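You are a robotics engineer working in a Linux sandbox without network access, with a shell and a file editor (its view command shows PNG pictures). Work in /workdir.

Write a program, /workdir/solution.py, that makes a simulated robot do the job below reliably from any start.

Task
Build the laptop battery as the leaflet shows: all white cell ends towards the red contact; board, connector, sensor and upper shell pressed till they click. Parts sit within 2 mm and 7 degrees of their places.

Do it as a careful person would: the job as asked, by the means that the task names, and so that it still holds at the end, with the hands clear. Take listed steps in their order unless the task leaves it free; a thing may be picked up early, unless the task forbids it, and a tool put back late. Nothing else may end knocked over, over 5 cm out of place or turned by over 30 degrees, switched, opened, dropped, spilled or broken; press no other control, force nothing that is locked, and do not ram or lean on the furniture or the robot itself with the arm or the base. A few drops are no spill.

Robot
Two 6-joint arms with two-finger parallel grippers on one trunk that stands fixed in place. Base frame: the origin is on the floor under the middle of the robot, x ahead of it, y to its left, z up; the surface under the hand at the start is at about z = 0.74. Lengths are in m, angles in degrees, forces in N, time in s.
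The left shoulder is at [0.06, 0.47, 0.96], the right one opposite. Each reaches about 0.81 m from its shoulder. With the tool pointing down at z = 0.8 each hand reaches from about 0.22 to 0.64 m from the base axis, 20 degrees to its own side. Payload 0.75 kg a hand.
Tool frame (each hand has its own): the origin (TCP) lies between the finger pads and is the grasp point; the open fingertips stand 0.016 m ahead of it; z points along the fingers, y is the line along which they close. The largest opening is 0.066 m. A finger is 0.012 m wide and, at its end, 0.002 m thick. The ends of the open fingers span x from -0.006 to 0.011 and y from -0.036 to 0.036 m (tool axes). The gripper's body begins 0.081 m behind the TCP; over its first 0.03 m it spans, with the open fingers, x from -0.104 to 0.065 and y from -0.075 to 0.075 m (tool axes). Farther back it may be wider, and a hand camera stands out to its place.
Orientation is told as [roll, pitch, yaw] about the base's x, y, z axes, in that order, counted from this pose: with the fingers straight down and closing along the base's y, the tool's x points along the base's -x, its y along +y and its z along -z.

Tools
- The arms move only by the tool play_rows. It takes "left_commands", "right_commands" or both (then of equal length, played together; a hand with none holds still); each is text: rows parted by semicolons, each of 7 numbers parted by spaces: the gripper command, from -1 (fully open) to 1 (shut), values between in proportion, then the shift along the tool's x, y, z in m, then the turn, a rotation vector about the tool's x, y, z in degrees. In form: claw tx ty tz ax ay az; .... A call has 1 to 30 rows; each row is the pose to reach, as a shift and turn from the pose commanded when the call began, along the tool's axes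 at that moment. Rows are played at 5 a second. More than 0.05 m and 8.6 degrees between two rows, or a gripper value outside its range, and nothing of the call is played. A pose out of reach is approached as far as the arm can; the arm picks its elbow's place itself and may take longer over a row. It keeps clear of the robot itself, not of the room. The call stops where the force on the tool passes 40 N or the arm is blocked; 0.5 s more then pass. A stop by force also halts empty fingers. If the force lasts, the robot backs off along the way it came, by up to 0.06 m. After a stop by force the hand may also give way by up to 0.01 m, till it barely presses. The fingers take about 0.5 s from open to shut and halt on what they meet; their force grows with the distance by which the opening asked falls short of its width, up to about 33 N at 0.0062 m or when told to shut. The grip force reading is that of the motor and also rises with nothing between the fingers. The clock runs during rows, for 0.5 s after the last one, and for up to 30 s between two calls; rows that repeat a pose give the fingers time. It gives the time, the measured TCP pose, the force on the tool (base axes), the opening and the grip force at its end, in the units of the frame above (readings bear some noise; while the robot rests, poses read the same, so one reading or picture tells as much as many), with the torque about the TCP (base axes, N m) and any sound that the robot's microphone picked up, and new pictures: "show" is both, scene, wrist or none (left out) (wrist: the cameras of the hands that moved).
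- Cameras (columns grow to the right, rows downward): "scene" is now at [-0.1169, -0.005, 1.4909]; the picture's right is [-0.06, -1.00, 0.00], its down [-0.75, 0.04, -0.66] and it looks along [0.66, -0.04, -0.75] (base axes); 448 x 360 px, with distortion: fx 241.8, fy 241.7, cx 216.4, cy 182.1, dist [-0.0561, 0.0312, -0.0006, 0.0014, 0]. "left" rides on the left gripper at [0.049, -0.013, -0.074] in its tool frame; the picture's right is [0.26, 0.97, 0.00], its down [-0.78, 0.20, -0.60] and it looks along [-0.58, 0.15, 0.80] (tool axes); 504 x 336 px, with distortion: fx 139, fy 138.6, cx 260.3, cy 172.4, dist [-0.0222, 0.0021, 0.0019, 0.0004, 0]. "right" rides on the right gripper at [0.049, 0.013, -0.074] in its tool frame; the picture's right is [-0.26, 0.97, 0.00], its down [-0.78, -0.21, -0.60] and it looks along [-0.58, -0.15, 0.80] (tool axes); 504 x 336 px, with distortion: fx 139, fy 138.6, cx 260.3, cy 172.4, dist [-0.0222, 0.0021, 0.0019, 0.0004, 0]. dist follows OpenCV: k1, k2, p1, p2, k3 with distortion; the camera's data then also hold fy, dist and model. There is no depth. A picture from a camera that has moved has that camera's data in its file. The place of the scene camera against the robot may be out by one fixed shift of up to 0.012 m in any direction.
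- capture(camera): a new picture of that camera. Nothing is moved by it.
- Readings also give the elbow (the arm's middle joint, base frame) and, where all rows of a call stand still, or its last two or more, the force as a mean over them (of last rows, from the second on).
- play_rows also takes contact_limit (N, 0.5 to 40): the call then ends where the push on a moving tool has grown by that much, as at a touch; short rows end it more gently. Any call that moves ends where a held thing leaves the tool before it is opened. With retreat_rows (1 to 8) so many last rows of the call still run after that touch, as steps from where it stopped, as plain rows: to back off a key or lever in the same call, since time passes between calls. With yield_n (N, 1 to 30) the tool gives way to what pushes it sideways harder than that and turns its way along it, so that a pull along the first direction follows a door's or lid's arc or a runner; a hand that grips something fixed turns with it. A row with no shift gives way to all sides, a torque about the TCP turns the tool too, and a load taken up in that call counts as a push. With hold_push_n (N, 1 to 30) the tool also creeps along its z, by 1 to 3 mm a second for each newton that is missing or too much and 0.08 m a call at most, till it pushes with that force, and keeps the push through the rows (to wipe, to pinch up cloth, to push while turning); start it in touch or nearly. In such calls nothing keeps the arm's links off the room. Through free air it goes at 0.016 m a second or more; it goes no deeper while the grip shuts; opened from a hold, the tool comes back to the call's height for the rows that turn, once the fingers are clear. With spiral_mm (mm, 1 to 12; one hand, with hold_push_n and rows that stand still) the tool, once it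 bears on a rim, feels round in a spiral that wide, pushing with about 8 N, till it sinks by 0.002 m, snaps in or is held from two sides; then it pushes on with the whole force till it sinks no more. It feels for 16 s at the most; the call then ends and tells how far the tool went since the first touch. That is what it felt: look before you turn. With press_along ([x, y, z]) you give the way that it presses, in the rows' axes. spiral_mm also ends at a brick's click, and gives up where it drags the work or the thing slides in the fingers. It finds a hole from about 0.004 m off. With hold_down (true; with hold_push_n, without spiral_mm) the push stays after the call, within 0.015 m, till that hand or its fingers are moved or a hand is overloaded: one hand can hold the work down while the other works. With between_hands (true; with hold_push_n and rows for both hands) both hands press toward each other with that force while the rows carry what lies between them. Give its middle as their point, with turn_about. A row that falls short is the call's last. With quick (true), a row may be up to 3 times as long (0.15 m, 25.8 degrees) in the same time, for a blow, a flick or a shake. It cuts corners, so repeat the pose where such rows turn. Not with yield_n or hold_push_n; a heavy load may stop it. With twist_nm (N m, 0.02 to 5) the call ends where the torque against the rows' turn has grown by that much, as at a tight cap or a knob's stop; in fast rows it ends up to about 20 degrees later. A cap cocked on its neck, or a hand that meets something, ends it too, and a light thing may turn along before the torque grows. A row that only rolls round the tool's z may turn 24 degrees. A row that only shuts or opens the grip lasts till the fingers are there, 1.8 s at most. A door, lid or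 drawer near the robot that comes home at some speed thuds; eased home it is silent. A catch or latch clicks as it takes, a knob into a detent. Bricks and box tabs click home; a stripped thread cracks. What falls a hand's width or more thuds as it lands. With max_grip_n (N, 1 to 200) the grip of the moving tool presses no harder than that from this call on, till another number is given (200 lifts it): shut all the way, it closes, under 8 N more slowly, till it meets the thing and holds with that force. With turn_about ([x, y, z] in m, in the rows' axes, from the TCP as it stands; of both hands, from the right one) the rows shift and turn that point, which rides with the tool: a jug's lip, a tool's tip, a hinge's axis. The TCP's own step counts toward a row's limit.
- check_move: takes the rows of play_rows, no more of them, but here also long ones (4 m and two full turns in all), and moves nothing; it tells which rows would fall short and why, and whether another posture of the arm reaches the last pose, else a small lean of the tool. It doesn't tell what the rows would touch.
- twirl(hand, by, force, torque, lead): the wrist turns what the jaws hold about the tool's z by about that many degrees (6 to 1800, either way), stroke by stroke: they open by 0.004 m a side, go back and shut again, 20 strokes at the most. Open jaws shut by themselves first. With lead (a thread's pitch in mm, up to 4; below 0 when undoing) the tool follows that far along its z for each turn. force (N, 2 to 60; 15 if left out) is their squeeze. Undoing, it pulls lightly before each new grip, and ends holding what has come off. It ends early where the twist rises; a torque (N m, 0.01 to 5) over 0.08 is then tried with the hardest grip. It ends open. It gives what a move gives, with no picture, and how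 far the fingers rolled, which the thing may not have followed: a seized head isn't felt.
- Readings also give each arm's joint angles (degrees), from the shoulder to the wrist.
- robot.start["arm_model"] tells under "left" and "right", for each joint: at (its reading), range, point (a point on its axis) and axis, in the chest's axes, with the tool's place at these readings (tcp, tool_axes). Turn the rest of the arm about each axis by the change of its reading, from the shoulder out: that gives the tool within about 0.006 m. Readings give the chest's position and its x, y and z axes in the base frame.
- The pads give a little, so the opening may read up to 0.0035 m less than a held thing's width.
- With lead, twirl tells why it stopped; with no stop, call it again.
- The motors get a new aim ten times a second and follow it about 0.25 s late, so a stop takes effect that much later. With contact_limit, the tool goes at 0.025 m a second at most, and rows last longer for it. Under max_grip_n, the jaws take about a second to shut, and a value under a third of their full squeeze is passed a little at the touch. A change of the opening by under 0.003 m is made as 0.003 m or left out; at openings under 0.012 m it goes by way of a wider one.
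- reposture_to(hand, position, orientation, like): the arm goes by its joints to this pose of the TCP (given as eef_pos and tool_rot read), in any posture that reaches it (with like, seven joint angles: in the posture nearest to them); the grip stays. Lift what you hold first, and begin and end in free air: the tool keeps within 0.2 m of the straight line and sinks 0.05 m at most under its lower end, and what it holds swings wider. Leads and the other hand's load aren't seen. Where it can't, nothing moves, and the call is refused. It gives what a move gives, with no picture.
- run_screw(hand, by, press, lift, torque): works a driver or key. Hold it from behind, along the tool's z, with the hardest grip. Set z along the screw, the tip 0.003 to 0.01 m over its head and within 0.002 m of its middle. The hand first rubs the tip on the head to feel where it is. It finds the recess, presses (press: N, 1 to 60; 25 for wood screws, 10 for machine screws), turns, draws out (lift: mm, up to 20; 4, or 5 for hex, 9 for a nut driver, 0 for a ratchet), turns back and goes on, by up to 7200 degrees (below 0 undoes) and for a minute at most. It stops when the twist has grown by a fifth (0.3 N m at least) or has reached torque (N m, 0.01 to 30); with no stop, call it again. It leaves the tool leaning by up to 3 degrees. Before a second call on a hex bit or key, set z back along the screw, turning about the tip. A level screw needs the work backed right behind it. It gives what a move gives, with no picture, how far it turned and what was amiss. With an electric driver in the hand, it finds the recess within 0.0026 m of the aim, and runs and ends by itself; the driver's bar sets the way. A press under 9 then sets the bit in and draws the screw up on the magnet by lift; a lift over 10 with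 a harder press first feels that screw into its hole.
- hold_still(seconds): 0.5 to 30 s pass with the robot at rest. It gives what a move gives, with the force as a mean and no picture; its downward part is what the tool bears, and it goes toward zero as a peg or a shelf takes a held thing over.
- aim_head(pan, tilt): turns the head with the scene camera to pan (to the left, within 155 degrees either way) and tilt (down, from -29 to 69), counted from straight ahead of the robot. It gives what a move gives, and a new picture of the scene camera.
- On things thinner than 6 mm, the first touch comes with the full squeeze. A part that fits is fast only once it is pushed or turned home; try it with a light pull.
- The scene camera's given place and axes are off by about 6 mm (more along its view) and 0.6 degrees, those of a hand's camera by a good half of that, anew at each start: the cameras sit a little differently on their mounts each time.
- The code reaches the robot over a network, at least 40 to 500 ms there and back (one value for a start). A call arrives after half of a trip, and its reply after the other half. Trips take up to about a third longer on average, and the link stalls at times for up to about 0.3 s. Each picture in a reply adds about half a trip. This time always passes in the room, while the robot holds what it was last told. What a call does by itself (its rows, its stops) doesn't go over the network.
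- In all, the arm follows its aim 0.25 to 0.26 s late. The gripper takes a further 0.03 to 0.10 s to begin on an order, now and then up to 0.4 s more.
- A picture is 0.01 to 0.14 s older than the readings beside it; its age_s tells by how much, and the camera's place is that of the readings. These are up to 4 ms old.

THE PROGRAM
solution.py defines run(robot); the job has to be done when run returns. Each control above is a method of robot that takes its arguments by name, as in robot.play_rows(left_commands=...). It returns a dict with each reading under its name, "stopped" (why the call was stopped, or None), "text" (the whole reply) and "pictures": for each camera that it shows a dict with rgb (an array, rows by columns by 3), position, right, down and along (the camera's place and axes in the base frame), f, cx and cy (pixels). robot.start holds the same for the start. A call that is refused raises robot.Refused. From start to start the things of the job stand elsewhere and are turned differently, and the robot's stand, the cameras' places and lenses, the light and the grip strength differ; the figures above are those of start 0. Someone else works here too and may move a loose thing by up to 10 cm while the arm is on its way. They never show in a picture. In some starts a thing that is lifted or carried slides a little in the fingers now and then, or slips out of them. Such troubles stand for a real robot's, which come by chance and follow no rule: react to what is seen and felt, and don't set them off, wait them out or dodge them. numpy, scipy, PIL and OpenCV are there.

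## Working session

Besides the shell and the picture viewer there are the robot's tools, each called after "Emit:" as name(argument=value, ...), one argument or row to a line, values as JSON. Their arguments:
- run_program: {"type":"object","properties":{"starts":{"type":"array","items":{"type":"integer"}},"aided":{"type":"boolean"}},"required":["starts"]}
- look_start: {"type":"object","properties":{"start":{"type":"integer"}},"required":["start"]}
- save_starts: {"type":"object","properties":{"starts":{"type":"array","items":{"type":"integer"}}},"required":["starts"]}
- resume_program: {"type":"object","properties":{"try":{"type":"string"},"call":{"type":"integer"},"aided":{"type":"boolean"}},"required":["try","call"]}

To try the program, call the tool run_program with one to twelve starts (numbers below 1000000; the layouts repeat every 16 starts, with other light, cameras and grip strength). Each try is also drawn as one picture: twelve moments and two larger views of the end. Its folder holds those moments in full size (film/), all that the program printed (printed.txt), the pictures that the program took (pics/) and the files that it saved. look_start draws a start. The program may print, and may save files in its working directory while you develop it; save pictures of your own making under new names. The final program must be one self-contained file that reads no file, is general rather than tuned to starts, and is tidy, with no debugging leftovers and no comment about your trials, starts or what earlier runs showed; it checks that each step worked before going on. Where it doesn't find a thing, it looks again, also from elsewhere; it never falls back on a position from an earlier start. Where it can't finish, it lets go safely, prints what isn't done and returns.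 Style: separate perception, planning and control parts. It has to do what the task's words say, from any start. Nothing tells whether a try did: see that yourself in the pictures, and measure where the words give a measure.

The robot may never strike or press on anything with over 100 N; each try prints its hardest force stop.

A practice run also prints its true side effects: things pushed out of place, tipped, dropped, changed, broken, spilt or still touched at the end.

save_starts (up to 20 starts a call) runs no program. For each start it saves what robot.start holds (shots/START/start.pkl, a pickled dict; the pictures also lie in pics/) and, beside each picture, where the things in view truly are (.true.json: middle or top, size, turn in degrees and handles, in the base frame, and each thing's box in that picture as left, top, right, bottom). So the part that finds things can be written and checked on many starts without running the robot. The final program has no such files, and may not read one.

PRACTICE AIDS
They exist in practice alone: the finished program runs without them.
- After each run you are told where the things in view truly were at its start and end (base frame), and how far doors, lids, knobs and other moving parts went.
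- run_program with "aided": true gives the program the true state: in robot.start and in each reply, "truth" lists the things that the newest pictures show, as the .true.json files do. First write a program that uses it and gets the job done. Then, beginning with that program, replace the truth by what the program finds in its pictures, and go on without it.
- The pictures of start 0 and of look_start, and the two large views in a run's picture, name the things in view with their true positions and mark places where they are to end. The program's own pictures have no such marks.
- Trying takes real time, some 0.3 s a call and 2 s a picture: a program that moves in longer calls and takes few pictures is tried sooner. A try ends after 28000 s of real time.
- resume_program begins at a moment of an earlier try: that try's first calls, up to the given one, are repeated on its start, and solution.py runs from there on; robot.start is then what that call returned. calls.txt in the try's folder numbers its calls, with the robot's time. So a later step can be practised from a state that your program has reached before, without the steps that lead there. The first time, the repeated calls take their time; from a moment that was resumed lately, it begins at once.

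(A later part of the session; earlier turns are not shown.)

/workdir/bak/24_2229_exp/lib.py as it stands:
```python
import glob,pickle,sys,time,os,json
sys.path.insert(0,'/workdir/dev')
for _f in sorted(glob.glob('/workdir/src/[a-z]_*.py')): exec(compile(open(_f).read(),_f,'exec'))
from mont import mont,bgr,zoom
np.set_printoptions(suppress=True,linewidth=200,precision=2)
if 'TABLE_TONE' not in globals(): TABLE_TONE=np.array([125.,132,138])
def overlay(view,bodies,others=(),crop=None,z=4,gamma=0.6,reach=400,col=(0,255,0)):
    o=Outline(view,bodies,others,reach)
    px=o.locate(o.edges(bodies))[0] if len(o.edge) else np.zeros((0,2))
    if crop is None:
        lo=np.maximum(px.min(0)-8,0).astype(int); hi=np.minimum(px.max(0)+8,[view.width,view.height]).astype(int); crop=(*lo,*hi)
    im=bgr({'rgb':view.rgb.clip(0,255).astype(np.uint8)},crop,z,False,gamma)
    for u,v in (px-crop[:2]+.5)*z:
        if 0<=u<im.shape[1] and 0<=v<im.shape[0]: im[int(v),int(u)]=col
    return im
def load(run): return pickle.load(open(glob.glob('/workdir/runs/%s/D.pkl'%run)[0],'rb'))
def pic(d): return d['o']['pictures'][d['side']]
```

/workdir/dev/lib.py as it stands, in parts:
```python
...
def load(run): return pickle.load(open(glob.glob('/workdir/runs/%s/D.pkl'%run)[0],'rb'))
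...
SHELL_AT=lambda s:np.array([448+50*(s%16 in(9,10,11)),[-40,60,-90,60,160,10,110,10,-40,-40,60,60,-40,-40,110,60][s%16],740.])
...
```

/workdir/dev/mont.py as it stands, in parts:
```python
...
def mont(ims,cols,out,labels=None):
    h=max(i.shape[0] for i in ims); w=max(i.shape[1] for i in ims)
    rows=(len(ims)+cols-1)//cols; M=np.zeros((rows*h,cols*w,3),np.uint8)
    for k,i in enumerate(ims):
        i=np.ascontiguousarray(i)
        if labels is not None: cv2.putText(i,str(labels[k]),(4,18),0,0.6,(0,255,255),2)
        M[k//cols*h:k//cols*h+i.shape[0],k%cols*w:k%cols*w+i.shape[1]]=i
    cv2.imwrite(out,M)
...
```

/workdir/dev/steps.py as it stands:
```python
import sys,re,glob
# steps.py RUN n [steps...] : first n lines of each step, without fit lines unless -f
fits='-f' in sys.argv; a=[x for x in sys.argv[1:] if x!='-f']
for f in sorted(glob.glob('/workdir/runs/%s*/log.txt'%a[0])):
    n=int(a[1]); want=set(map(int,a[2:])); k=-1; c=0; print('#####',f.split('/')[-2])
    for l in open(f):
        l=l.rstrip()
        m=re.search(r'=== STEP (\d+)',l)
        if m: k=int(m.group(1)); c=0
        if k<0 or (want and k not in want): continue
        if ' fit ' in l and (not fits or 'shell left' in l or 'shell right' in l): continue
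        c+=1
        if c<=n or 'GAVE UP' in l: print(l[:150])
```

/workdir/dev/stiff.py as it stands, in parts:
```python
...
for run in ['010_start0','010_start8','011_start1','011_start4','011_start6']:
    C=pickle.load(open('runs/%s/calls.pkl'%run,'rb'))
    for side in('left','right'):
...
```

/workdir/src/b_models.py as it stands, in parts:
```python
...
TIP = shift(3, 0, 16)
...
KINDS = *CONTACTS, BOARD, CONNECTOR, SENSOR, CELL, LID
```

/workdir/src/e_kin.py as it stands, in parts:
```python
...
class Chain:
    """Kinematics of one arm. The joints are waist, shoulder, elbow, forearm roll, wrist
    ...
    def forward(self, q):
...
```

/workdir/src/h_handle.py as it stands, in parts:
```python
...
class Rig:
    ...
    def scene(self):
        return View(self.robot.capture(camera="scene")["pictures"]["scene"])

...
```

```bash
cd /workdir && python3 dev/steps.py 013_start33 17 7 8 9 10 11 12 13 | cut -c1-120;  python3 dev/steps.py 013_start29 50 13 | cut -c1-140
```

```text
##### 013_start33
[997 2400] === STEP 7 battery cell cpu 242
[997 2400] plan battery cell 0.9 (left,False) [341.7 126.4 751.0]
[1007 2418] at the grasp left [2.0 0.1 -0.1]
[1008 2420] gap 16.6 of 18.0
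[1009 2422] plan battery cell 0.5 (left,False) [344.1 128.5 773.1]
[1017 2441] hover toe 21.8 heel 30.5 back -1.0 across 2.3
[1018 2443] dip toe 8.6 heel 17.5 back 2.6 across -0.4 wanted 9.0
[1019 2445] slide toe 10.9 heel 19.4 back -5.5 across 4.6
[1020 2446] slide toe 10.4 heel 17.8 back -12.8 across 5.3
[1021 2448] slide toe 8.1 heel 15.0 back -18.2 across 8.3
[1022 2449] heel toe 9.2 heel 12.5 back -16.2 across 10.1
[1023 2451] level toe 8.5 heel 8.4 back 0.4 across 0.9
[1027 2457] review battery cell [0.7 -0.2 4.7 -0.7 -0.5 -0.8] False
[1036 2477] press 6 reads 13 [-0.2 -0.1 0.0]
[1037 2478] press 8 reads 15 [-1.8 -0.1 -0.2]
[1040 2483] review battery cell [1.3 0.5 0.3 -0.6 0.4 -2.4] False
[1047 2494] press 6 reads 11 [-1.9 0.3 -0.4]
[1386 3068] GAVE UP battery cell
[1395 3089] === STEP 8 battery cell cpu 319
[1395 3089] plan battery cell 1.0 (left,False) [298.5 158.3 746.7]
[1403 3102] at the grasp left [0.1 -2.7 0.5]
[1404 3104] gap 16.6 of 18.0
[1405 3105] plan battery cell 0.7 (left,False) [298.3 156.0 772.7]
[1412 3121] hover toe 20.9 heel 30.0 back 2.4 across -0.1
[1413 3123] dip toe 14.2 heel 23.8 back 4.6 across 2.7 wanted 9.0
[1415 3127] hover toe 21.9 heel 30.8 back 2.6 across 0.1
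[1416 3129] dip toe 12.4 heel 21.9 back 4.2 across 1.4 wanted 9.0
[1419 3134] hover toe 20.9 heel 30.0 back 2.4 across 0.6
[1420 3136] dip toe 13.7 heel 23.0 back 4.3 across 2.3 wanted 9.0
[1425 3143] hover toe 19.0 heel 27.9 back 2.1 across -2.8
[1426 3145] dip toe 13.3 heel 22.8 back 5.5 across -0.9 wanted 9.0
[1431 3152] hover toe 20.1 heel 29.0 back 3.3 across -0.8
[1432 3154] dip toe 13.5 heel 23.2 back 7.5 across 1.7 wanted 9.0
[1436 3160] hover toe 19.9 heel 29.0 back 2.3 across 1.4
[1437 3162] dip toe 12.8 heel 22.3 back 4.3 across 3.6 wanted 9.0
[1903 3943] GAVE UP battery cell
[1912 3962] === STEP 9 battery cell cpu 411
[1912 3962] plan battery cell 1.5 (right,False) [364.0 13.2 751.0]
[1921 3977] at the grasp right [-0.0 -0.6 0.1]
[1922 3979] gap 16.6 of 18.0
[1923 3981] plan battery cell 1.6 (right,False) [364.3 13.3 772.8]
[1929 3993] hover toe 17.7 heel 26.4 back -0.2 across -0.0
[1930 3995] dip toe 11.6 heel 21.4 back 6.1 across 2.2 wanted 9.0
[1935 4002] hover toe 19.7 heel 29.0 back 3.3 across -0.5
[1936 4004] dip toe 10.0 heel 19.5 back 3.7 across 1.0 wanted 9.0
[1937 4005] slide toe 9.9 heel 18.4 back -3.1 across 2.2
[1938 4007] slide toe 13.1 heel 21.1 back -4.7 across 1.5
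[1939 4008] slide toe 13.7 heel 21.5 back -4.6 across 3.6
[1940 4010] heel toe 15.3 heel 19.8 back -5.2 across 4.6
[1944 4016] review battery cell [0.6 -5.8 14.9 0.6 -6.3 23.1] False
[1944 4016] plan battery cell 1.5 (right,False) [457.0 -12.0 770.1]
[1949 4025] at the grasp right [-0.6 0.5 0.8]
[1950 4027] gap 16.4 of 18.0
[2274 4593] GAVE UP battery cell
[2275 4598] === STEP 10 battery cell cpu 465
[2275 4598] plan battery cell 0.9 (left,False) [308.8 166.8 748.6]
[2284 4611] at the grasp left [0.7 0.2 -0.2]
[2285 4613] gap 16.6 of 18.0
[2286 4615] plan battery cell 0.5 (left,False) [309.0 166.4 774.0]
[2289 4624] hover toe 21.4 heel 31.3 back 3.1 across 0.4
[2290 4627] dip toe 7.1 heel 16.2 back 0.5 across 0.5 wanted 9.0
[2291 4628] slide toe 12.6 heel 21.2 back -4.8 across 5.2
[2292 4630] slide toe 10.3 heel 18.0 back -11.0 across 5.5
[2293 4631] slide toe 10.2 heel 17.3 back -16.0 across 10.2
[2294 4633] heel toe 9.0 heel 12.9 back -15.2 across 8.6
[2295 4634] level toe 8.4 heel 8.2 back -2.2 across 1.6
[2299 4640] review battery cell [0.3 2.1 2.1 -1.0 2.1 3.2] False
[2307 4659] press 6 reads 8 [-1.9 1.0 -3.2]
[2308 4660] press 8 reads 11 [-2.3 1.0 -3.0]
[2311 4664] review battery cell [-0.4 3.1 -0.6 0.2 3.0 2.8] False
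[2311 4664] plan battery cell 1.7 (left,False) [434.3 137.1 752.1]
[2786 5453] GAVE UP battery cell
[2794 5469] === STEP 11 battery cell cpu 537
[2794 5469] plan battery cell 1.0 (left,False) [321.2 148.2 748.6]
[2798 5477] at the grasp left [-0.0 -0.1 0.3]
[2799 5479] gap 16.6 of 18.0
[2800 5480] plan battery cell 0.6 (left,False) [322.5 148.0 773.9]
[2806 5492] hover toe 19.3 heel 27.9 back 0.3 across -1.7
[2807 5494] dip toe 9.7 heel 19.0 back 3.7 across 1.4 wanted 9.0
[2808 5495] slide toe 11.8 heel 20.5 back -2.3 across 1.5
[2809 5496] heel toe 9.0 heel 14.0 back -2.8 across 1.5
[2810 5498] level toe 7.3 heel 6.8 back -2.6 across 1.3
[2814 5504] review battery cell [0.7 1.4 0.6 -1.0 1.3 0.4] False
[2814 5504] === STEP 12 battery cell cpu 540
[2814 5504] plan battery cell 2.9 (left,False) [651.1 180.8 751.0]
[2816 5512] plan battery cell 12.0 (left,False) [656.6 176.0 747.0]
[2817 5515] plan battery cell 6.4 (left,False) [655.6 176.0 747.8]
[2818 5518] plan battery cell inf None [656.0 176.8 746.7]
[2830 5541] TROUBLE the battery cell is not where it was seen
[2846 5580] found heat sensor (0.3,445,-435) (-0.77,402,-432) (-0.88,332,-600) (-0.92,330,-442) (-0.99,350,-360) (-0.99,
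[2846 5580] found battery cell (0.87,659,183) (0.81,382,147) (-0.06,672,-599) (-0.07,275,593) (-0.27,642,583) (-0.46,364
[2846 5580] plan battery cell 1.5 (left,False) [382.5 146.9 751.0]
[2852 5595] at the grasp left [0.4 0.5 -0.2]
[2853 5597] gap 16.6 of 18.0
[2854 5599] plan battery cell 1.1 (left,False) [386.3 148.6 773.5]
[2861 5614] hover toe 22.0 heel 31.2 back 3.3 across 1.8
[2862 5616] dip toe 6.6 heel 15.4 back 0.1 across -1.0 wanted 9.0
[2863 5618] slide toe 11.3 heel 20.0 back -4.5 across 4.3
[2864 5619] slide toe 10.7 heel 19.0 back -5.9 across 3.4
[2865 5621] slide toe 10.9 heel 18.9 back -6.7 across 4.3
[3036 5972] GAVE UP battery cell
[3038 5978] === STEP 13 upper battery shell cpu 570
[3038 5978] plan upper battery shell 4.2 (left,False) [565.5 57.5 749.5]
[3039 5982] plan upper battery shell 5.6 (left,False) [565.0 54.6 747.6]
[3040 5984] TROUBLE the upper battery shell is not where it was seen
[3064 6058] found battery cell (0.77,659,191) (-0.02,275,593) (-0.05,792,285) (-0.17,522,602) (-0.22,672,-597) (-0.48,29
[3064 6058] found upper battery shell (0.4,566,55) (-0.07,731,-267) (-0.12,751,-332) (-0.23,701,267) (-0.31,704,122) (-0
[3064 6058] plan upper battery shell 4.2 (left,False) [565.5 55.0 749.5]
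[3065 6068] plan upper battery shell 5.5 (left,False) [564.8 54.6 747.5]
[3066 6070] TROUBLE the upper battery shell is not where it was seen
[3086 6130] found battery cell (0.2,790,279) (0.09,672,-599) (-0.01,788,338) (-0.05,793,298) (-0.16,521,602) (-0.18,570,
[3086 6130] found upper battery shell (0.17,566,55) (-0.08,709,147) (-0.09,704,265) (-0.13,749,-325) (-0.18,722,-256) (-
[3086 6130] plan upper battery shell 4.2 (left,False) [565.5 55.0 749.5]
[3087 6139] plan upper battery shell 5.5 (left,False) [564.9 54.5 747.6]
[3088 6141] TROUBLE the upper battery shell is not where it was seen
[3112 6212] found battery cell (0.01,275,593) (0,674,-597) (-0.08,791,351) (-0.17,521,593) (-0.36,362,593) (-0.47,292,59
[3112 6212] found upper battery shell (0,728,-262) (-0.04,566,55) (-0.07,702,262) (-0.1,746,218) (-0.13,746,-322) (-0.29
[3134 6284] found battery cell (-0.02,790,331) (-0.08,275,593) (-0.18,521,602) (-0.22,674,-597) (-0.33,359,593) (-0.48,2
[3134 6284] GAVE UP upper battery shell
##### 013_start29
[1855 4338] === STEP 13 upper battery shell cpu 407
[1855 4338] plan upper battery shell 3.8 (right,False) [570.5 -55.0 749.5]
[1862 4356] at the grasp right [-1.0 0.3 -0.6]
[1863 4358] gap 54.7 of 56.0
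[1864 4360] plan upper battery shell 1.9 (right,False) [545.1 -56.4 771.1]
[1876 4380] lid hover [-0.3 -1.5 3.2 -1.5 -1.5 6.4 -0.4 -1.3 7.4 -1.6 -1.3 10.5]
[1877 4381] lid corner [-1.4 -0.4 0.1 0.8 -0.4 3.1 -1.5 -1.0 3.9 0.7 -1.0 6.8]
[1878 4383] lid drawn [-0.1 0.9 -0.6 1.9 0.9 3.2 -0.3 0.4 3.5 1.7 0.3 7.3]
[1879 4384] lid edge [0.0 0.9 -0.3 1.6 0.9 1.5 -0.1 0.5 3.6 1.5 0.5 5.4]
[1880 4386] lid folded [0.5 0.8 0.3 1.3 0.8 0.1 0.4 0.6 0.6 1.3 0.6 0.4]
[1881 4388] lid seen [0.2 0.3 -0.4 0.6 0.3 1.1 0.2 0.2 -0.5 0.6 0.2 1.0]
[1882 4390] press 6 reads 11 [-0.3 -0.5 -0.3]
[1883 4392] SOUND ['heard: snap']
[1883 4392] press 8 reads 13 [-0.9 -0.9 -1.0]
[1883 4392] lid pressed [-0.6 -0.8 -1.0 -0.6 -0.8 -1.0 -0.6 -0.7 -1.1 -0.6 -0.7 -1.1]
[1887 4398] review upper battery shell [-0.2 -0.6 -0.4 -0.3 -0.6 -0.5] True
[1888 4404] real 5574 cpu 411
```

```bash
cd /workdir && cat > dev/fl.py <<'E'
import sys,re,glob
# fl.py RUN from to : log lines of calls from..to without shell fits
f=glob.glob('/workdir/runs/%s*/log.txt'%sys.argv[1])[0]; a=list(map(int,sys.argv[2:]))
for l in open(f):
    m=re.match(r'\[(\d+) ',l)
    if m and any(i<=int(m.group(1))<=j for i,j in zip(a[::2],a[1::2])) and 'shell left' not in l and 'shell right' not in l: print(l.rstrip()[:150])
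E
python3 dev/fl.py 013_start29 31 44 247 283 447 449 468 512 | grep -v "toe\|found"; python3 dev/fl.py 013_start33 42 76 151 154 387 440 3038 3040| grep -v "toe\|found"
```

```text
[31 105] === STEP 0 minus contact cpu 38
[31 105] plan minus contact 4.4 (right,False) (left,False) [400.0 -225.0 755.0]
[32 136]  fit 12 lying minus contact agr 0.18 len 231 [-0.3 -0.8 2.2 4.1 0.2 0.9] share 0.74 [0.0]
[33 138]  fit 13 lying minus contact agr 0.15 len 505 [-0.6 0.3 0.8 1.1 -0.3 -0.1] share 0.69 [0.0]
[35 141] at the grasp right [0.1 0.7 -0.1]
[36 143] gap 3.0 of 4.0
[37 145]  fit 14 held minus contact agr 0.24 len 177 [0.3 0.3 1.0 -1.4 2.0 -0.1] share 0.56 [0.0]
[37 145] plan minus contact 4.1 (right,False) (left,False) [398.5 -224.4 781.7]
[38 150]  fit 15 held minus contact agr 0.22 len 173 [-0.1 0.0 0.9 1.1 -1.0 0.4] share 0.64 [0.0]
[44 160]  fit 16 lying minus contact agr 0.23 len 246 [0.3 -0.7 0.3 0.0 1.0 -0.1] share 0.07 [0.0]
[44 160] TROUBLE the minus contact is not where it was seen
[247 712] at the grasp right [0.1 -0.2 -0.4]
[248 714] gap 2.8 of 4.0
[249 716]  fit 49 held bridge contact agr 0.31 len 188 [-0.3 -0.2 -0.8 -0.8 -2.3 0.3] share -1.17 [0.0]
[249 716] plan bridge contact 4.4 (right,False) (right,False) [464.2 -258.6 776.7]
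[251 726]  fit 50 held bridge contact agr 0.37 len 174 [0.2 0.2 0.7 1.4 -0.2 0.2] share -4.54 [0.0]
[257 736]  fit 51 lying bridge contact agr 0.52 len 236 [0.2 0.0 -0.8 -0.1 0.3 0.2] share 0.80 [0.0]
[257 736] plan bridge contact 1.8 (right,False) [305.1 -245.6 750.3]
[258 738]  fit 52 lying bridge contact agr 0.37 len 219 [0.1 -0.3 0.3 -1.2 -1.9 0.1] share 0.85 [0.0]
[259 740]  fit 53 lying bridge contact agr 0.43 len 477 [0.4 0.5 -1.9 -0.1 0.2 -0.0] share 0.41 [0.0]
[262 745] at the grasp right [0.5 0.3 0.4]
[263 747] gap 2.8 of 4.0
[264 749]  fit 54 held bridge contact agr 0.28 len 177 [-0.0 -0.2 -0.5 -0.2 -1.4 0.5] share -3.84 [0.0]
[264 749] plan bridge contact 1.5 (right,False) [307.1 -243.1 773.8]
[266 755]  fit 56 held bridge contact agr 0.40 len 169 [-0.0 -0.1 -0.2 -0.5 -0.3 0.3] share -1.20 [0.0]
[267 758]  fit 58 held bridge contact agr 0.43 len 160 [0.3 -0.0 0.1 -0.2 1.0 0.2] share -0.99 [0.0]
[276 774]  fit 60 held bridge contact agr 0.44 len 138 [-0.2 0.0 -0.0 0.1 0.1 0.1] share -0.56 [0.0]
[280 782]  fit 62 lying bridge contact agr 0.57 len 238 [-0.3 -0.2 0.1 0.4 -0.7 0.6] share 0.10 [0.0]
[280 782] TROUBLE the bridge contact is not where it was seen
[282 787] plan bridge contact 1.8 (right,False) [387.9 -280.2 754.1]
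[283 790]  fit 63 lying bridge contact agr 0.26 len 224 [-4.4 2.9 1.6 -8.1 1.6 -0.6] share -0.28 [0.0]
[283 790] TROUBLE the bridge contact is not where it was seen
[447 1188]  fit 79 lying plus contact agr 0.30 len 185 [0.0 0.2 0.7 0.3 -0.1 -0.5] share 0.41 [0.0]
[447 1188] review plus contact [-0.3 0.5 -0.2 0.1 0.5 0.2] False
[447 1188] === STEP 4 control board cpu 125
[447 1188] plan control board 4.7 (right,False) (left,True) [543.4 -226.2 744.0]
[448 1195]  fit 80 lying control board agr 0.28 len 657 [-9.8 1.9 3.6 -0.9 3.8 -16.5] share 0.29 [0.0 -331.4]
[448 1195]  fit 81 lying minus contact agr 0.33 len 113 [-0.7 -2.5 -0.5 0.1 0.7 1.3] share -0.37 [0.0]
[449 1198]  fit 82 lying control board agr 0.23 len 1246 [-0.2 0.1 0.1 0.3 0.6 0.2] share 0.09 [0.0]
[449 1198] TROUBLE the control board is not where it was seen
[468 1256] plan control board 4.6 (right,False) (left,True) [545.6 -255.6 744.0]
[469 1267]  fit 83 lying control board agr 0.30 len 796 [-1.2 0.8 3.5 0.3 0.1 1.6] share 0.70 [0.0 -596.8]
[470 1269]  fit 84 lying control board agr 0.30 len 1723 [0.2 0.1 -0.1 0.1 -0.6 -0.0] share 0.72 [0.0]
[476 1278] at the grasp right [-2.6 0.6 -3.9]
[476 1278] TROUBLE the fingers do not get to the control board
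[478 1282] plan control board 4.6 (right,False) (left,True) [544.5 -254.8 747.4]
[480 1289]  fit 85 lying control board agr 0.33 len 543 [0.1 -1.4 1.9 -4.1 6.1 -0.2] share 0.31 [0.0]
[481 1292]  fit 86 lying control board agr 0.32 len 1190 [-0.1 0.6 -0.5 0.0 0.9 0.1] share 0.48 [0.0]
[488 1301] at the grasp right [0.0 -0.9 -0.4]
[489 1303] gap 17.5 of 18.0
[490 1305]  fit 87 held control board agr 0.34 len 675 [-0.2 -0.0 0.3 -0.8 -0.3 0.6] share 0.50 [0.0]
[490 1305] plan control board 3.8 (right,False) (left,True) [545.3 -255.5 772.3]
[491 1309]  fit 88 held control board agr 0.30 len 672 [-0.1 0.0 0.1 0.1 0.3 0.1] share 0.68 [0.0]
[494 1319]  fit 89 offered control board agr 0.32 len 830 [-0.7 1.4 1.5 3.6 0.3 -0.3] share 0.21 [0.0]
[494 1319] TROUBLE the control board is not to be seen in the other hand
[497 1325] plan control board 3.8 (right,False) (left,True) [416.0 38.6 897.4]
[500 1334]  fit 90 held control board agr 0.29 len 672 [0.1 0.1 -0.4 -0.6 0.3 0.4] share 0.66 [0.0]
[503 1344]  fit 91 offered control board agr 0.33 len 816 [-1.1 1.0 -3.6 4.3 1.0 -0.7] share 0.20 [0.0]
[503 1344] TROUBLE the control board is not to be seen in the other hand
[506 1350] plan control board 3.7 (right,False) (left,True) [416.8 39.5 900.5]
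[509 1360]  fit 92 held control board agr 0.28 len 672 [0.2 0.1 -0.6 -0.9 0.3 0.4] share 0.69 [0.0]
[512 1369]  fit 93 offered control board agr 0.34 len 944 [-1.3 0.7 -4.8 4.5 0.5 1.0] share 0.18 [0.0]
[512 1369] TROUBLE the control board is not to be seen in the other hand
[42 153]  fit 14 held minus contact agr 0.25 len 170 [-1.4 -0.1 -0.2 2.1 1.2 0.2] share 0.42 [0.0]
[42 153] plan minus contact 3.9 (right,False) (left,False) [386.0 -110.0 781.9]
[44 160]  fit 15 held minus contact agr 0.26 len 154 [-0.3 -0.0 0.6 -1.1 0.5 -0.1] share 0.48 [0.0]
[50 170]  fit 16 lying minus contact agr 0.14 len 253 [-0.2 -0.4 0.8 0.1 0.1 -0.9] share 0.50 [0.0]
[50 170] plan minus contact 1.3 (left,False) [303.7 -38.4 748.3]
[53 180]  fit 17 lying minus contact agr 0.15 len 239 [-2.8 -1.0 2.0 7.6 0.6 -1.4] share 0.46 [0.0]
[53 180] plan minus contact 2.1 (left,False) [300.9 -39.4 750.3]
[54 182]  fit 18 lying minus contact agr 0.25 len 244 [2.9 0.1 4.1 15.7 3.0 1.6] share 0.70 [0.0]
[54 182] plan minus contact 4.5 (right,False) (left,False) [303.8 -39.2 754.4]
[57 195]  fit 19 lying minus contact agr 0.54 len 234 [-0.5 2.0 -5.0 -22.5 -3.5 1.2] share 0.79 [0.0]
[58 197]  fit 20 lying minus contact agr 0.41 len 499 [0.0 0.1 -0.3 -1.2 -0.5 -0.4] share 0.53 [0.0]
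[62 203] at the grasp right [1.1 0.2 -0.3]
[63 205] gap 39.0 of 40.0
[64 206]  fit 21 held minus contact agr 0.33 len 297 [-0.7 -0.2 1.1 0.1 0.3 0.1] share 0.77 [0.0]
[64 206] plan minus contact 3.9 (right,False) (left,False) [301.3 -35.6 774.2]
[66 214]  fit 22 held minus contact agr 0.35 len 294 [-0.2 -0.1 0.1 0.8 0.4 0.0] share 0.58 [0.0]
[72 224]  fit 23 lying minus contact agr 0.28 len 240 [-0.2 0.7 0.8 1.0 0.1 -0.0] share 0.42 [0.0]
[72 224] plan minus contact 1.0 (left,False) [297.8 72.7 748.3]
[75 235]  fit 24 lying minus contact agr 0.16 len 240 [-1.0 -1.3 2.6 9.0 0.3 -1.0] share 0.55 [0.0]
[76 237]  fit 25 lying minus contact agr 0.12 len 517 [0.1 -0.4 -0.6 1.1 0.2 -1.4] share -0.00 [0.0]
[76 237] TROUBLE the minus contact is not where it was seen
[151 460] === STEP 1 bridge contact cpu 73
[151 460] plan bridge contact 4.4 (right,False) (left,False) [377.5 -157.5 755.0]
[153 470]  fit 30 lying bridge contact agr 0.48 len 235 [2.1 -3.1 1.4 -4.3 0.7 -0.7] share 0.33 [0.0]
[154 471]  fit 31 lying bridge contact agr 0.50 len 518 [0.3 -0.2 0.3 -0.6 -0.4 -0.1] share 0.14 [0.0]
[154 471] TROUBLE the bridge contact is not where it was seen
[387 987]  fit 75 lying plus contact agr 0.30 len 220 [0.3 0.4 0.7 -2.3 0.3 -1.0] share 0.50 [0.0]
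[387 987] review plus contact [-0.3 0.1 0.6 0.4 0.1 0.3] False
[387 987] === STEP 4 control board cpu 112
[387 987] plan control board inf None [593.5 -118.3 744.0]
[389 996]  fit 76 lying control board agr 0.31 len 786 [-2.3 -2.9 5.4 2.3 -2.6 0.3] share 0.69 [0.0 -789.5]
[398 1010]  fit 77 lying control board agr 0.25 len 870 [20.3 -5.1 4.2 0.3 3.2 -10.7] share 0.51 [0.0]
[398 1010] plan control board 9.3 (left,False) (right,True) (left,True) [551.5 -92.3 753.6]
[401 1023]  fit 78 lying control board agr 0.28 len 274 [8.3 -8.1 1.2 -1.8 1.9 0.0] share 0.67 [0.0]
[401 1023]  fit 79 lying upper battery shell agr 0.75 len 991 [2.9 -0.8 -3.7 0.3 -0.6 -2.8] share 0.00 [0.0 0.0]
[402 1026]  fit 80 lying control board agr 0.27 len 569 [2.8 -1.4 -1.1 -0.2 -0.0 -0.1] share 0.55 [0.0]
[409 1035] at the grasp left [-0.0 3.7 -3.4]
[409 1035] TROUBLE the fingers do not get to the control board
[411 1038] plan control board 12.1 (left,False) (right,True) (left,True) [562.7 -101.7 753.7]
[414 1049]  fit 81 lying control board agr 0.32 len 815 [15.2 -10.1 -4.3 -1.7 -2.9 -0.8] share 0.82 [0.0]
[424 1064]  fit 82 lying control board agr 0.23 len 843 [13.0 -10.2 -0.4 -1.5 -2.0 -4.4] share 0.42 [0.0]
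[424 1064] plan control board 12.0 (left,False) (right,True) (left,True) [552.4 -85.6 749.1]
[427 1075]  fit 83 lying control board agr 0.26 len 251 [8.3 -10.5 3.9 3.7 4.0 1.0] share 0.59 [0.0]
[427 1075]  fit 84 lying upper battery shell agr 0.74 len 1036 [3.0 -1.0 -3.5 0.5 -0.6 -2.8] share 0.00 [0.0 0.0]
[427 1075] plan control board inf None [560.7 -96.1 753.0]
[430 1087]  fit 85 lying control board agr 0.31 len 835 [14.4 -12.2 -3.3 -3.7 -0.9 -0.6] share 0.73 [0.0]
[440 1102]  fit 86 lying control board agr 0.02 len 853 [-4.1 -4.2 0.4 4.8 2.7 -6.7] share -9.81 [0.0]
[440 1102] TROUBLE the control board is not where it was seen
[3038 5978] === STEP 13 upper battery shell cpu 570
[3038 5978] plan upper battery shell 4.2 (left,False) [565.5 57.5 749.5]
[3039 5982]  fit 955 lying upper battery shell agr 0.55 len 774 [-0.5 -2.9 -1.9 0.2 1.5 -2.6] share 0.68 [0.0 -803.3]
[3039 5982] plan upper battery shell 5.6 (left,False) [565.0 54.6 747.6]
[3040 5984]  fit 956 lying upper battery shell agr 0.52 len 909 [1.5 -0.7 5.7 -0.6 -10.2 -0.0] share 0.00 [0.0]
[3040 5984] TROUBLE the upper battery shell is not where it was seen
```

```bash
cd /workdir && cat > dev/fits.py <<'E'
import sys,glob,cv2
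from mont import mont
ims=[]
for a in sys.argv[1:]:
    if '_' in a: run=glob.glob('/workdir/runs/%s*/fit'%a)[0]; continue
    i,j=map(int,(a.split('-')*2)[:2]) if '-' in a else (int(a),int(a))
    ims+=[cv2.imread('%s/%03d.jpg'%(run,k)) for k in range(i,j+1)]
ims=[i for i in ims if i is not None]
mont(ims,min(5,len(ims)),'v/a.png')
E
dev/py dev/fits.py 013_start29 16 62 63 80 82 84 86 89 91 93 013_start33 17 18 19 24 25 31 76 77 78 80 79 82 83 955 956
```

```text
(no output)
```

View /workdir/v/a.png

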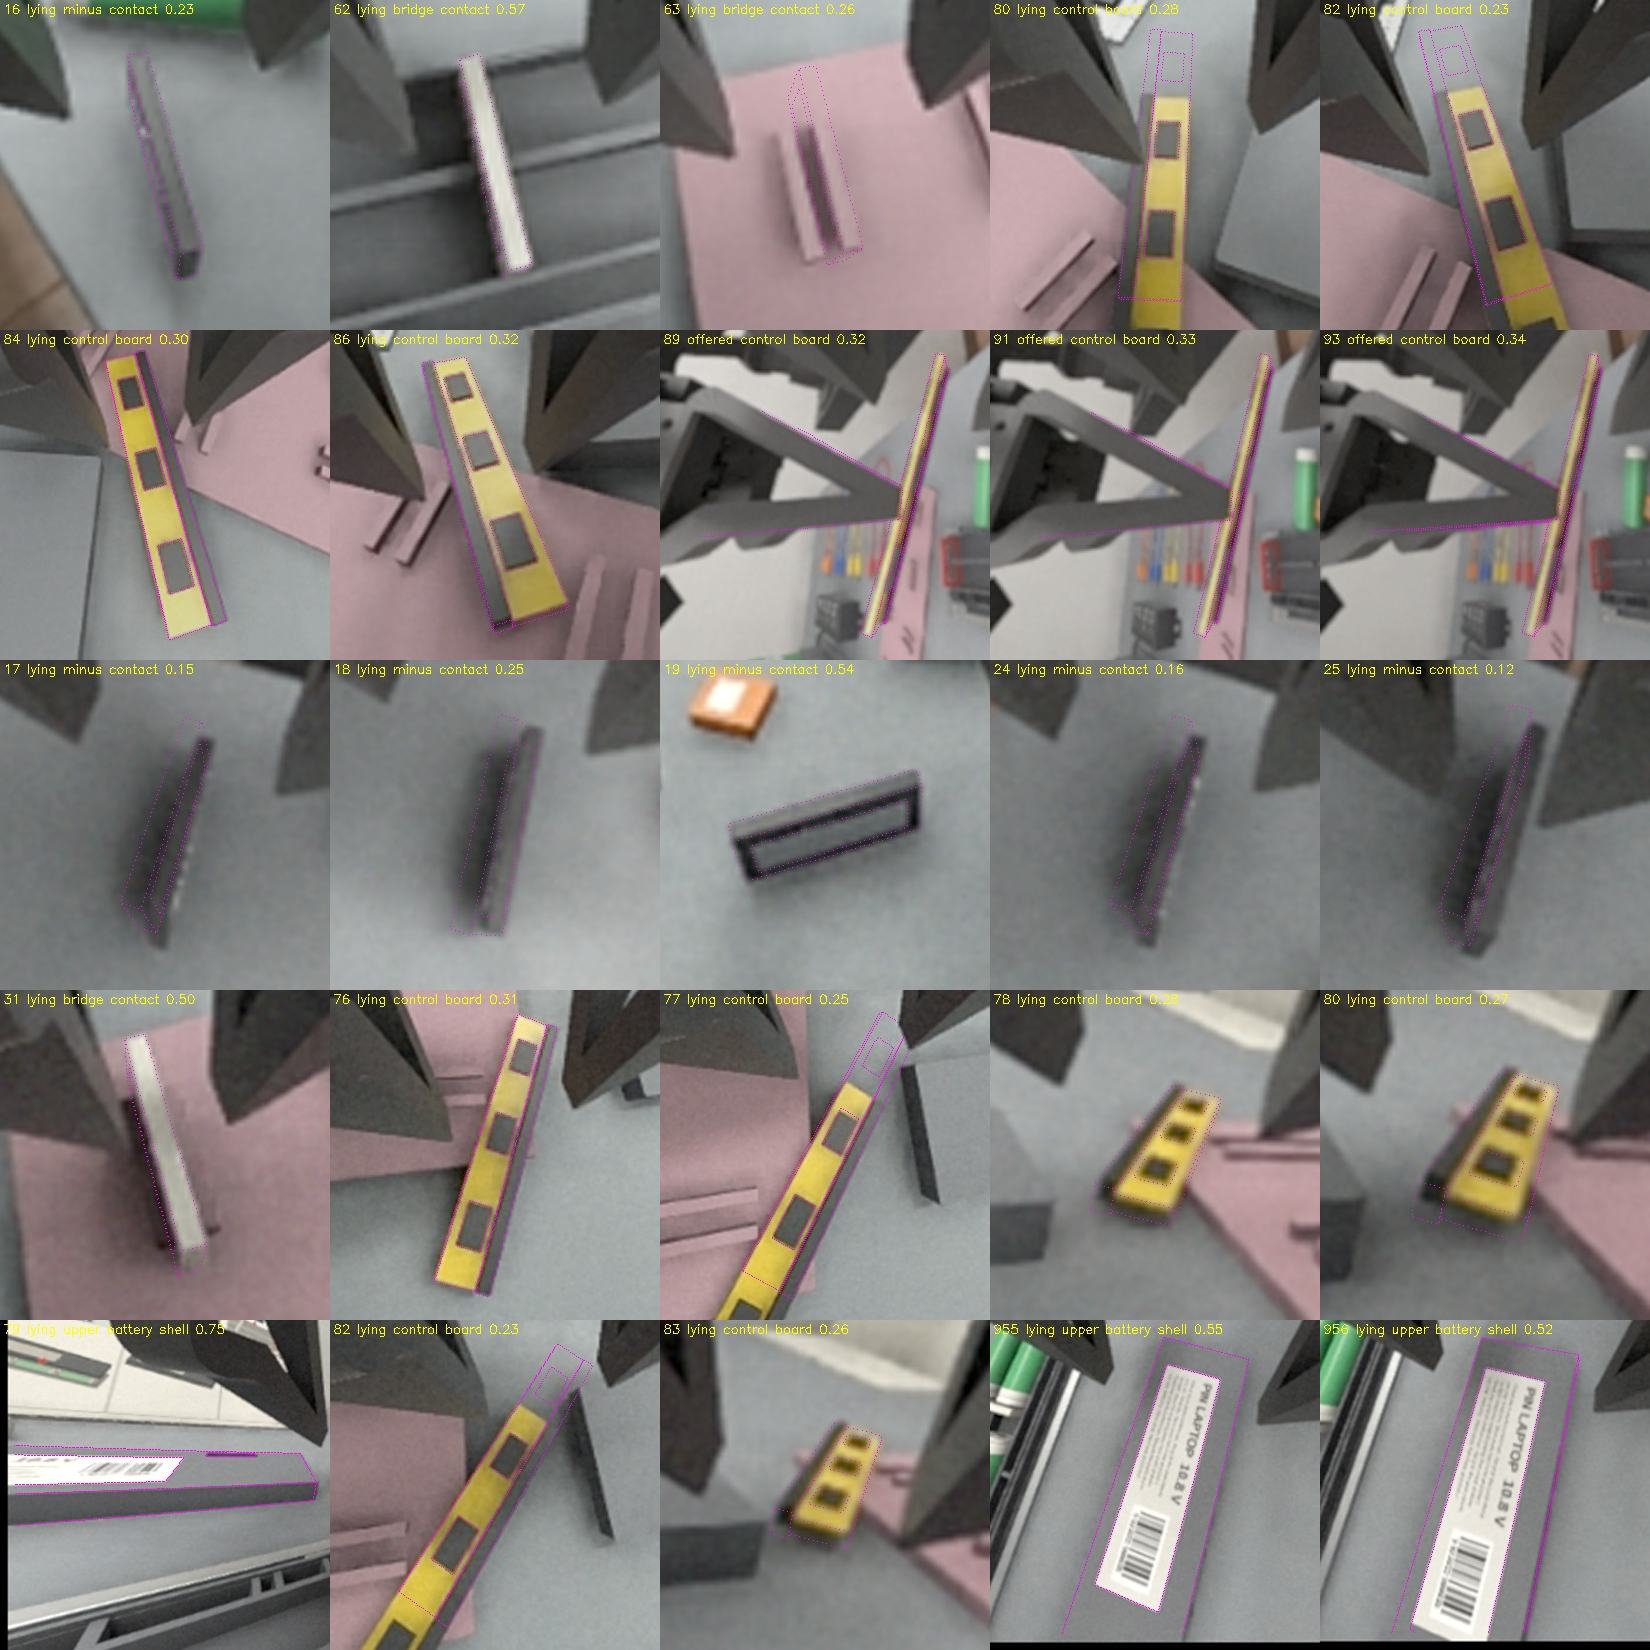

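```bash
cd /workdir && cat > dev/stops.py <<'E'
from lib import *
import re
for d in sorted(glob.glob('/workdir/runs/%s*'%sys.argv[1])):
    C=pickle.load(open(d+'/calls.pkl','rb')); ts=[c[5] for c in C]; print(d); seen=[]
    for l in open(d+'/log.txt'):
        if 'STOPPED' in l:
            n,t=map(int,re.match(r'\[(\d+) (\d+)',l).groups()); c=C[np.argmin(abs(np.array(ts)-t))]
            ch=Chain([60,470*(1 if c[0]=='left' else -1),960]); T=ch.forward(c[2]); p=(T@TIP)[:3,3]
            if any(np.linalg.norm(p-s)<25 for s in seen): continue
            seen.append(p); print(n,t,c[0],p.round(),T[:3,2].round(2),T[:3,0].round(2),c[2].round(),re.sub(r'.*hand\): ','',l)[:50].strip())
E
dev/py dev/stops.py 013; python3 - <<'E'
import json,glob
f=sorted(glob.glob('/workdir/shots/1/pics/*scene.true.json'))[0]
for t in json.load(open(f))['things']: print({k:v for k,v in t.items() if k not in('box',)})
E
```

```text
/workdir/runs/013_start28
1117 2183 left [203. 486. 893.] [ 0.04  0.57 -0.82] [0.63 0.62 0.46] [-39. -23. 152.  29.  74.  77.] the force on the tool passed its limit at 40 N (th
1167 2307 left [635. 388. 740.] [-0.04  0.07 -1.  ] [ 0.68 -0.73 -0.08] [  -9.   66.   39.    4.   78. -143.] the force on the tool passed its limit at 40 N (th
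1793 3586 right [438. -84. 740.] [ 0.06  0.03 -1.  ] [ 1.   -0.04  0.06] [  46.   50.   71.   -1.   55. -131.] the force on the tool passed its limit at 40 N (th
/workdir/runs/013_start29
77 258 left [333. 178. 810.] [ 0.22  0.07 -0.97] [-0.18  0.98  0.03] [-54.  20. 111.  18.  46.  14.] the held thing left the tool; the commanded pose i
350 993 right [ 614. -472.  838.] [ 0.32  0.17 -0.93] [0.49 0.81 0.31] [ -5.  34.  83.  15.  46. 109.] the force on the tool passed its limit at 52 N (th
358 1008 right [ 625. -503.  856.] [ 0.36  0.18 -0.91] [0.74 0.54 0.4 ] [ -9.  34.  80.  19.  47. 126.] the force on the tool passed its limit at 42 N (th
362 1016 right [ 632. -520.  879.] [ 0.41  0.17 -0.9 ] [0.79 0.43 0.44] [-10.  32.  80.  19.  47. 131.] the force on the tool passed its limit at 40 N (th
368 1027 right [ 674. -562.  829.] [ 0.53  0.09 -0.84] [0.83 0.13 0.54] [-13.  41.  76.  21.  34. 144.] the force on the tool passed its limit at 40 N (th
402 1084 right [ 643. -557.  889.] [ 0.31  0.04 -0.95] [-0.56  0.81 -0.15] [-11.  39.  64.   6.  61.  41.] the force on the tool passed its limit at 40 N (th
527 1410 right [413.  63. 883.] [ 0.17  0.49 -0.85] [ 0.98 -0.13  0.11] [  54.   41.   65.   13.   45. -127.] the held thing left the tool; the commanded pose i
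636 1733 right [ 580. -330.  748.] [ 0.04  0.05 -1.  ] [-0.41 -0.91 -0.06] [ 14.  50.  69.   2.  58. -53.] the force on the tool passed its limit at 47 N (th
647 1759 right [ 594. -211.  754.] [ 0.1   0.13 -0.99] [-0.19 -0.97 -0.15] [ 25.  57.  55.   5.  60. -56.] the force on the tool passed its limit at 40 N (th
914 2318 right [ 468. -559.  819.] [-0.34  0.27 -0.9 ] [-0.63  0.65  0.43] [-17.  40.  77.   9.  86.  26.] the force on the tool passed its limit at 57 N (th
918 2325 right [ 486. -577.  822.] [-0.27  0.24 -0.93] [-0.67  0.65  0.36] [-18.  40.  75.   8.  84.  23.] the force on the tool passed its limit at 52 N (th
1224 2918 left [308.  80. 769.] [ 0.07  0.02 -1.  ] [-0.38  0.93 -0.01] [-59.  36.  92.   5.  51.   5.] the force on the tool passed its limit at 40 N (th
1268 3004 left [291. 115. 755.] [ 0.08  0.15 -0.98] [-0.01  0.99  0.15] [-61.  36.  96.  10.  54.  22.] the force on the tool passed its limit at 40 N (th
1504 3510 right [451. -92. 778.] [ 0.02  0.12 -0.99] [0.01 0.99 0.12] [ 42.  45.  72.   5.  58. 130.] the held thing left the tool; the commanded pose i
/workdir/runs/013_start33
266 719 right [ 620. -412.  885.] [ 0.25 -0.15 -0.96] [-0.86  0.42 -0.29] [ 10.  36.  68. -12.  63.  40.] the force on the tool passed its limit at 40 N (th
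270 726 right [ 691. -448.  815.] [ 0.32 -0.21 -0.92] [-0.67  0.64 -0.38] [  7.  54.  51. -17.  59.  56.] the force on the tool passed its limit at 57 N (th
284 758 right [ 620. -436.  842.] [ 0.03 -0.15 -0.99] [ 0.55  0.83 -0.11] [  7.  48.  54.  -9.  78. 132.] the force on the tool passed its limit at 40 N (th
1328 2974 left [329. 144. 807.] [ 0.04  0.08 -1.  ] [-0.33  0.94  0.06] [-53.  27.  99.   5.  56.  15.] the held thing left the tool; the commanded pose i
2987 5860 right [436. -17. 757.] [ 0.18 -0.04 -0.98] [-0.01  1.   -0.04] [ 54.  58.  52. -11.  66. 147.] the held thing left the tool; the commanded pose i
{'name': 'minus contact', 'centre': [0.383, -0.114, 0.755], 'size': [0.004, 0.04, 0.018], 'yaw': -97.0, 'tilt': 0, 'foot_top_z': [0.746, 0.764]}
{'name': 'bridge contact', 'centre': [0.378, -0.162, 0.755], 'size': [0.004, 0.04, 0.018], 'yaw': -97.0, 'tilt': 0, 'foot_top_z': [0.746, 0.764]}
{'name': 'bridge contact', 'centre': [0.449, -0.122, 0.755], 'size': [0.004, 0.04, 0.018], 'yaw': -97.0, 'tilt': 0, 'foot_top_z': [0.746, 0.764]}
{'name': 'plus contact', 'centre': [0.443, -0.169, 0.755], 'size': [0.004, 0.04, 0.018], 'yaw': -97.0, 'tilt': 0, 'foot_top_z': [0.746, 0.764]}
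{'name': 'battery cell', 'centre': [0.362, 0.009, 0.749], 'size': [0.065, 0.018, 0.018], 'yaw': -24.0, 'tilt': 0, 'foot_top_z': [0.74, 0.758]}
{'name': 'battery cell', 'centre': [0.348, 0.262, 0.755], 'size': [0.065, 0.018, 0.018], 'yaw': -88.0, 'tilt': 0, 'foot_top_z': [0.746, 0.764]}
{'name': 'battery cell', 'centre': [0.652, 0.174, 0.749], 'size': [0.065, 0.018, 0.018], 'yaw': -104.0, 'tilt': 0, 'foot_top_z': [0.74, 0.758]}
{'name': 'battery cell', 'centre': [0.342, 0.123, 0.749], 'size': [0.065, 0.018, 0.018], 'yaw': 15.0, 'tilt': 0, 'foot_top_z': [0.74, 0.758]}
{'name': 'battery cell', 'centre': [0.28, 0.186, 0.749], 'size': [0.065, 0.018, 0.018], 'yaw': -87.0, 'tilt': 0, 'foot_top_z': [0.74, 0.758]}
{'name': 'battery cell', 'centre': [0.3, 0.281, 0.749], 'size': [0.065, 0.018, 0.018], 'yaw': 85.0, 'tilt': 0, 'foot_top_z': [0.74, 0.758]}
{'name': 'control board', 'centre': [0.592, -0.121, 0.749], 'size': [0.1, 0.006, 0.018], 'yaw': -30.0, 'tilt': 93, 'foot_top_z': [0.745, 0.753]}
{'name': 'connector', 'centre': [0.3, -0.188, 0.743], 'size': [0.034, 0.006, 0.024], 'yaw': -46.0, 'tilt': 90, 'foot_top_z': [0.74, 0.746]}
{'name': 'heat sensor', 'centre': [0.283, 0.004, 0.743], 'size': [0.016, 0.006, 0.018], 'yaw': -120.0, 'tilt': 90, 'foot_top_z': [0.74, 0.746]}
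{'name': 'upper battery shell', 'centre': [0.563, 0.052, 0.747], 'size': [0.224, 0.056, 0.015], 'yaw': -93.0, 'tilt': 0, 'foot_top_z': [0.74, 0.754]}
{'name': 'contact rest', 'centre': [0.472, -0.148, 0.745], 'size': [0.11, 0.25, 0.011], 'yaw': -97.0, 'tilt': 0, 'foot_top_z': [0.74, 0.751]}
{'name': 'red lead', 'centre': [0.352, -0.285, 0.742], 'corners': [[0.3, -0.254, 0.742], [0.302, -0.317, 0.742], [0.432, -0.31, 0.744], [0.43, -0.26, 0.744]], 'top_z': 0.744}
```

View /workdir/runs/013_start33/film.png

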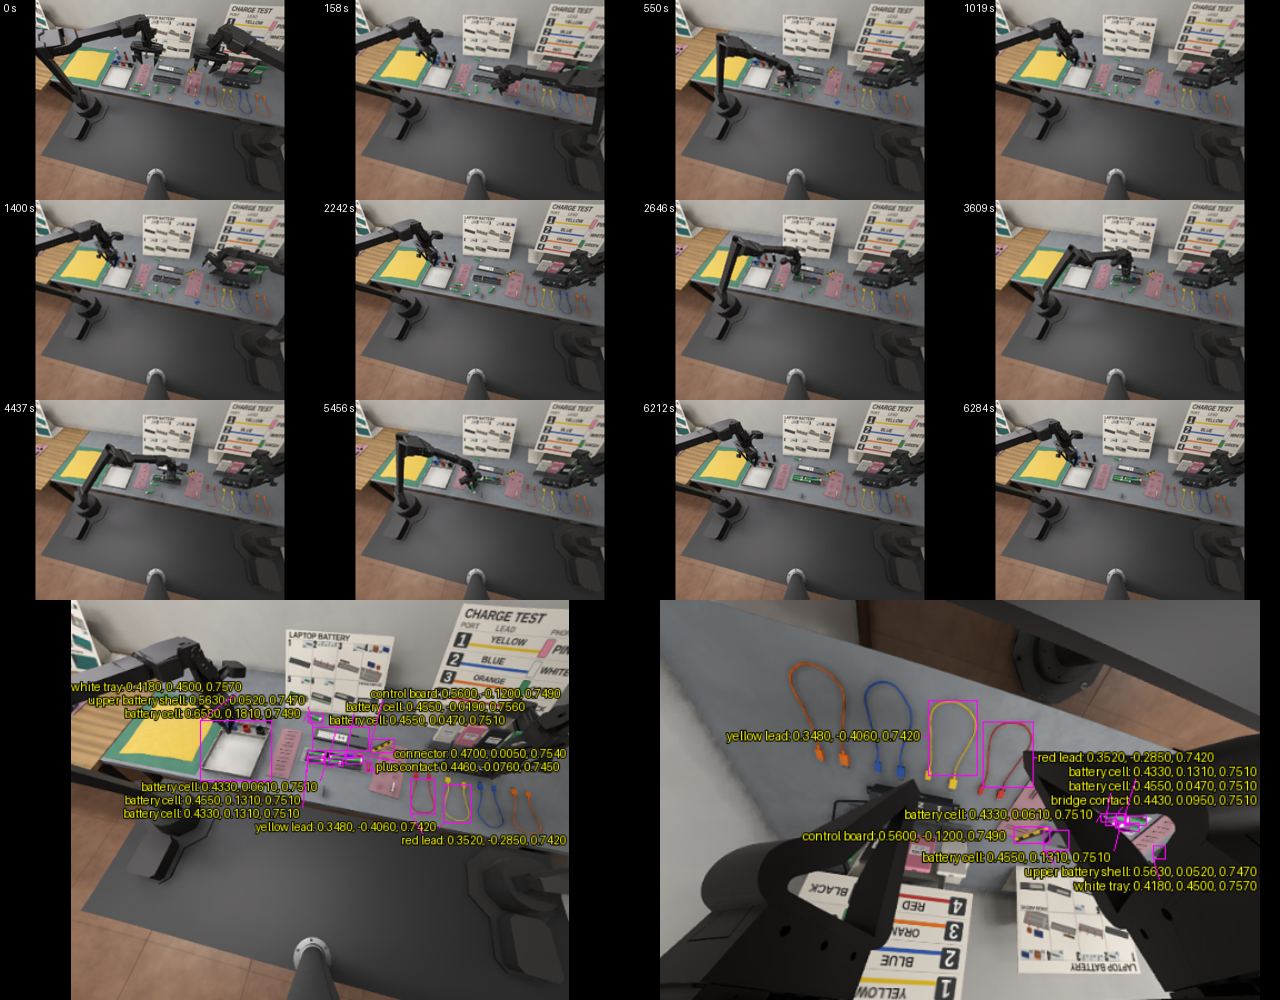

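```bash
cd /workdir && cat > dev/t.py <<'E'
from lib import *
R={}
for s in range(16):
    seen={}
    for f in sorted(glob.glob('/workdir/shots/%d/pics/*.true.json'%s)):
        for t in json.load(open(f))['things']:
            if t['name'] in [k.name for k in KINDS]: seen[tuple(t['centre'])]=t
    for t in seen.values():
        c=np.array(t['centre'])*1000-SHELL_AT(s); R.setdefault(t['name'],[]).append((*c,t['tilt'],s))
for k,v in R.items():
    v=np.array(v); print(k,len(v),v[:,:2].min(0),v[:,:2].max(0),'r',np.hypot(v[:,0],v[:,1]).max().round(),sorted(collections.Counter((round(a[2]),round(a[3])) for a in v).items()))
E
dev/py dev/t.py; ls runs/013_start33/pics | sed -n '20,30p'; cat runs/013_start33/pics/008_left.json | head -c 900; sed -n 5,12p runs/013_start33/calls.txt
```

```text
minus contact 16 [-147. -211.] [ -24. -168.] r 250.0 [((15, 0), 16)]
bridge contact 32 [-149. -259.] [  42. -181.] r 291.0 [((15, 0), 32)]
plus contact 16 [ -83. -256.] [  44. -228.] r 266.0 [((15, 0), 16)]
battery cell 96 [-174. -112.] [225. 273.] r 344.0 [((9, 0), 71), ((9, 3), 1), ((9, 84), 1), ((9, 137), 1), ((9, 143), 1), ((9, 147), 1), ((9, 180), 2), ((12, 6), 1), ((12, 7), 1), ((12, 9), 1), ((14, 9), 1), ((15, 0), 12), ((15, 2), 1), ((15, 6), 1)]
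control board 16 [-159. -341.] [190.  -1.] r 343.0 [((3, 93), 11), ((6, 71), 1), ((7, 89), 1), ((9, 93), 2), ((9, 97), 1)]
connector 16 [-165. -271.] [183. 137.] r 303.0 [((3, 90), 13), ((7, 82), 1), ((8, 88), 1), ((8, 101), 1)]
heat sensor 15 [-165. -344.] [210.  42.] r 368.0 [((3, 90), 14), ((9, 90), 1)]
upper battery shell 16 [-132.  -26.] [163.  20.] r 164.0 [((7, 0), 16)]
014_left.png
017_left.json
017_left.png
020_left.json
020_left.png
021_left.json
021_left.png
025_right.json
025_right.png
026_right.json
026_right.png
{"position": [0.4318, 0.3893, 1.042], "right": [-0.2575, 0.9662, -0.001], "down": [0.7768, 0.2076, 0.5945], "along": [0.5746, 0.1523, -0.804], "f": 139.0, "cx": 260.3, "cy": 172.4, "fy": 138.6, "dist": [-0.0222, 0.0021, 0.0019, 0.0004, 0], "model": "radial", "age_s": 0.105}5 7.3 s capture
6 10.3 s play_rows
7 12.5 s play_rows
8 15.1 s play_rows
9 17.3 s play_rows
10 21.3 s play_rows
11 25.5 s play_rows
12 30.3 s play_rows
```

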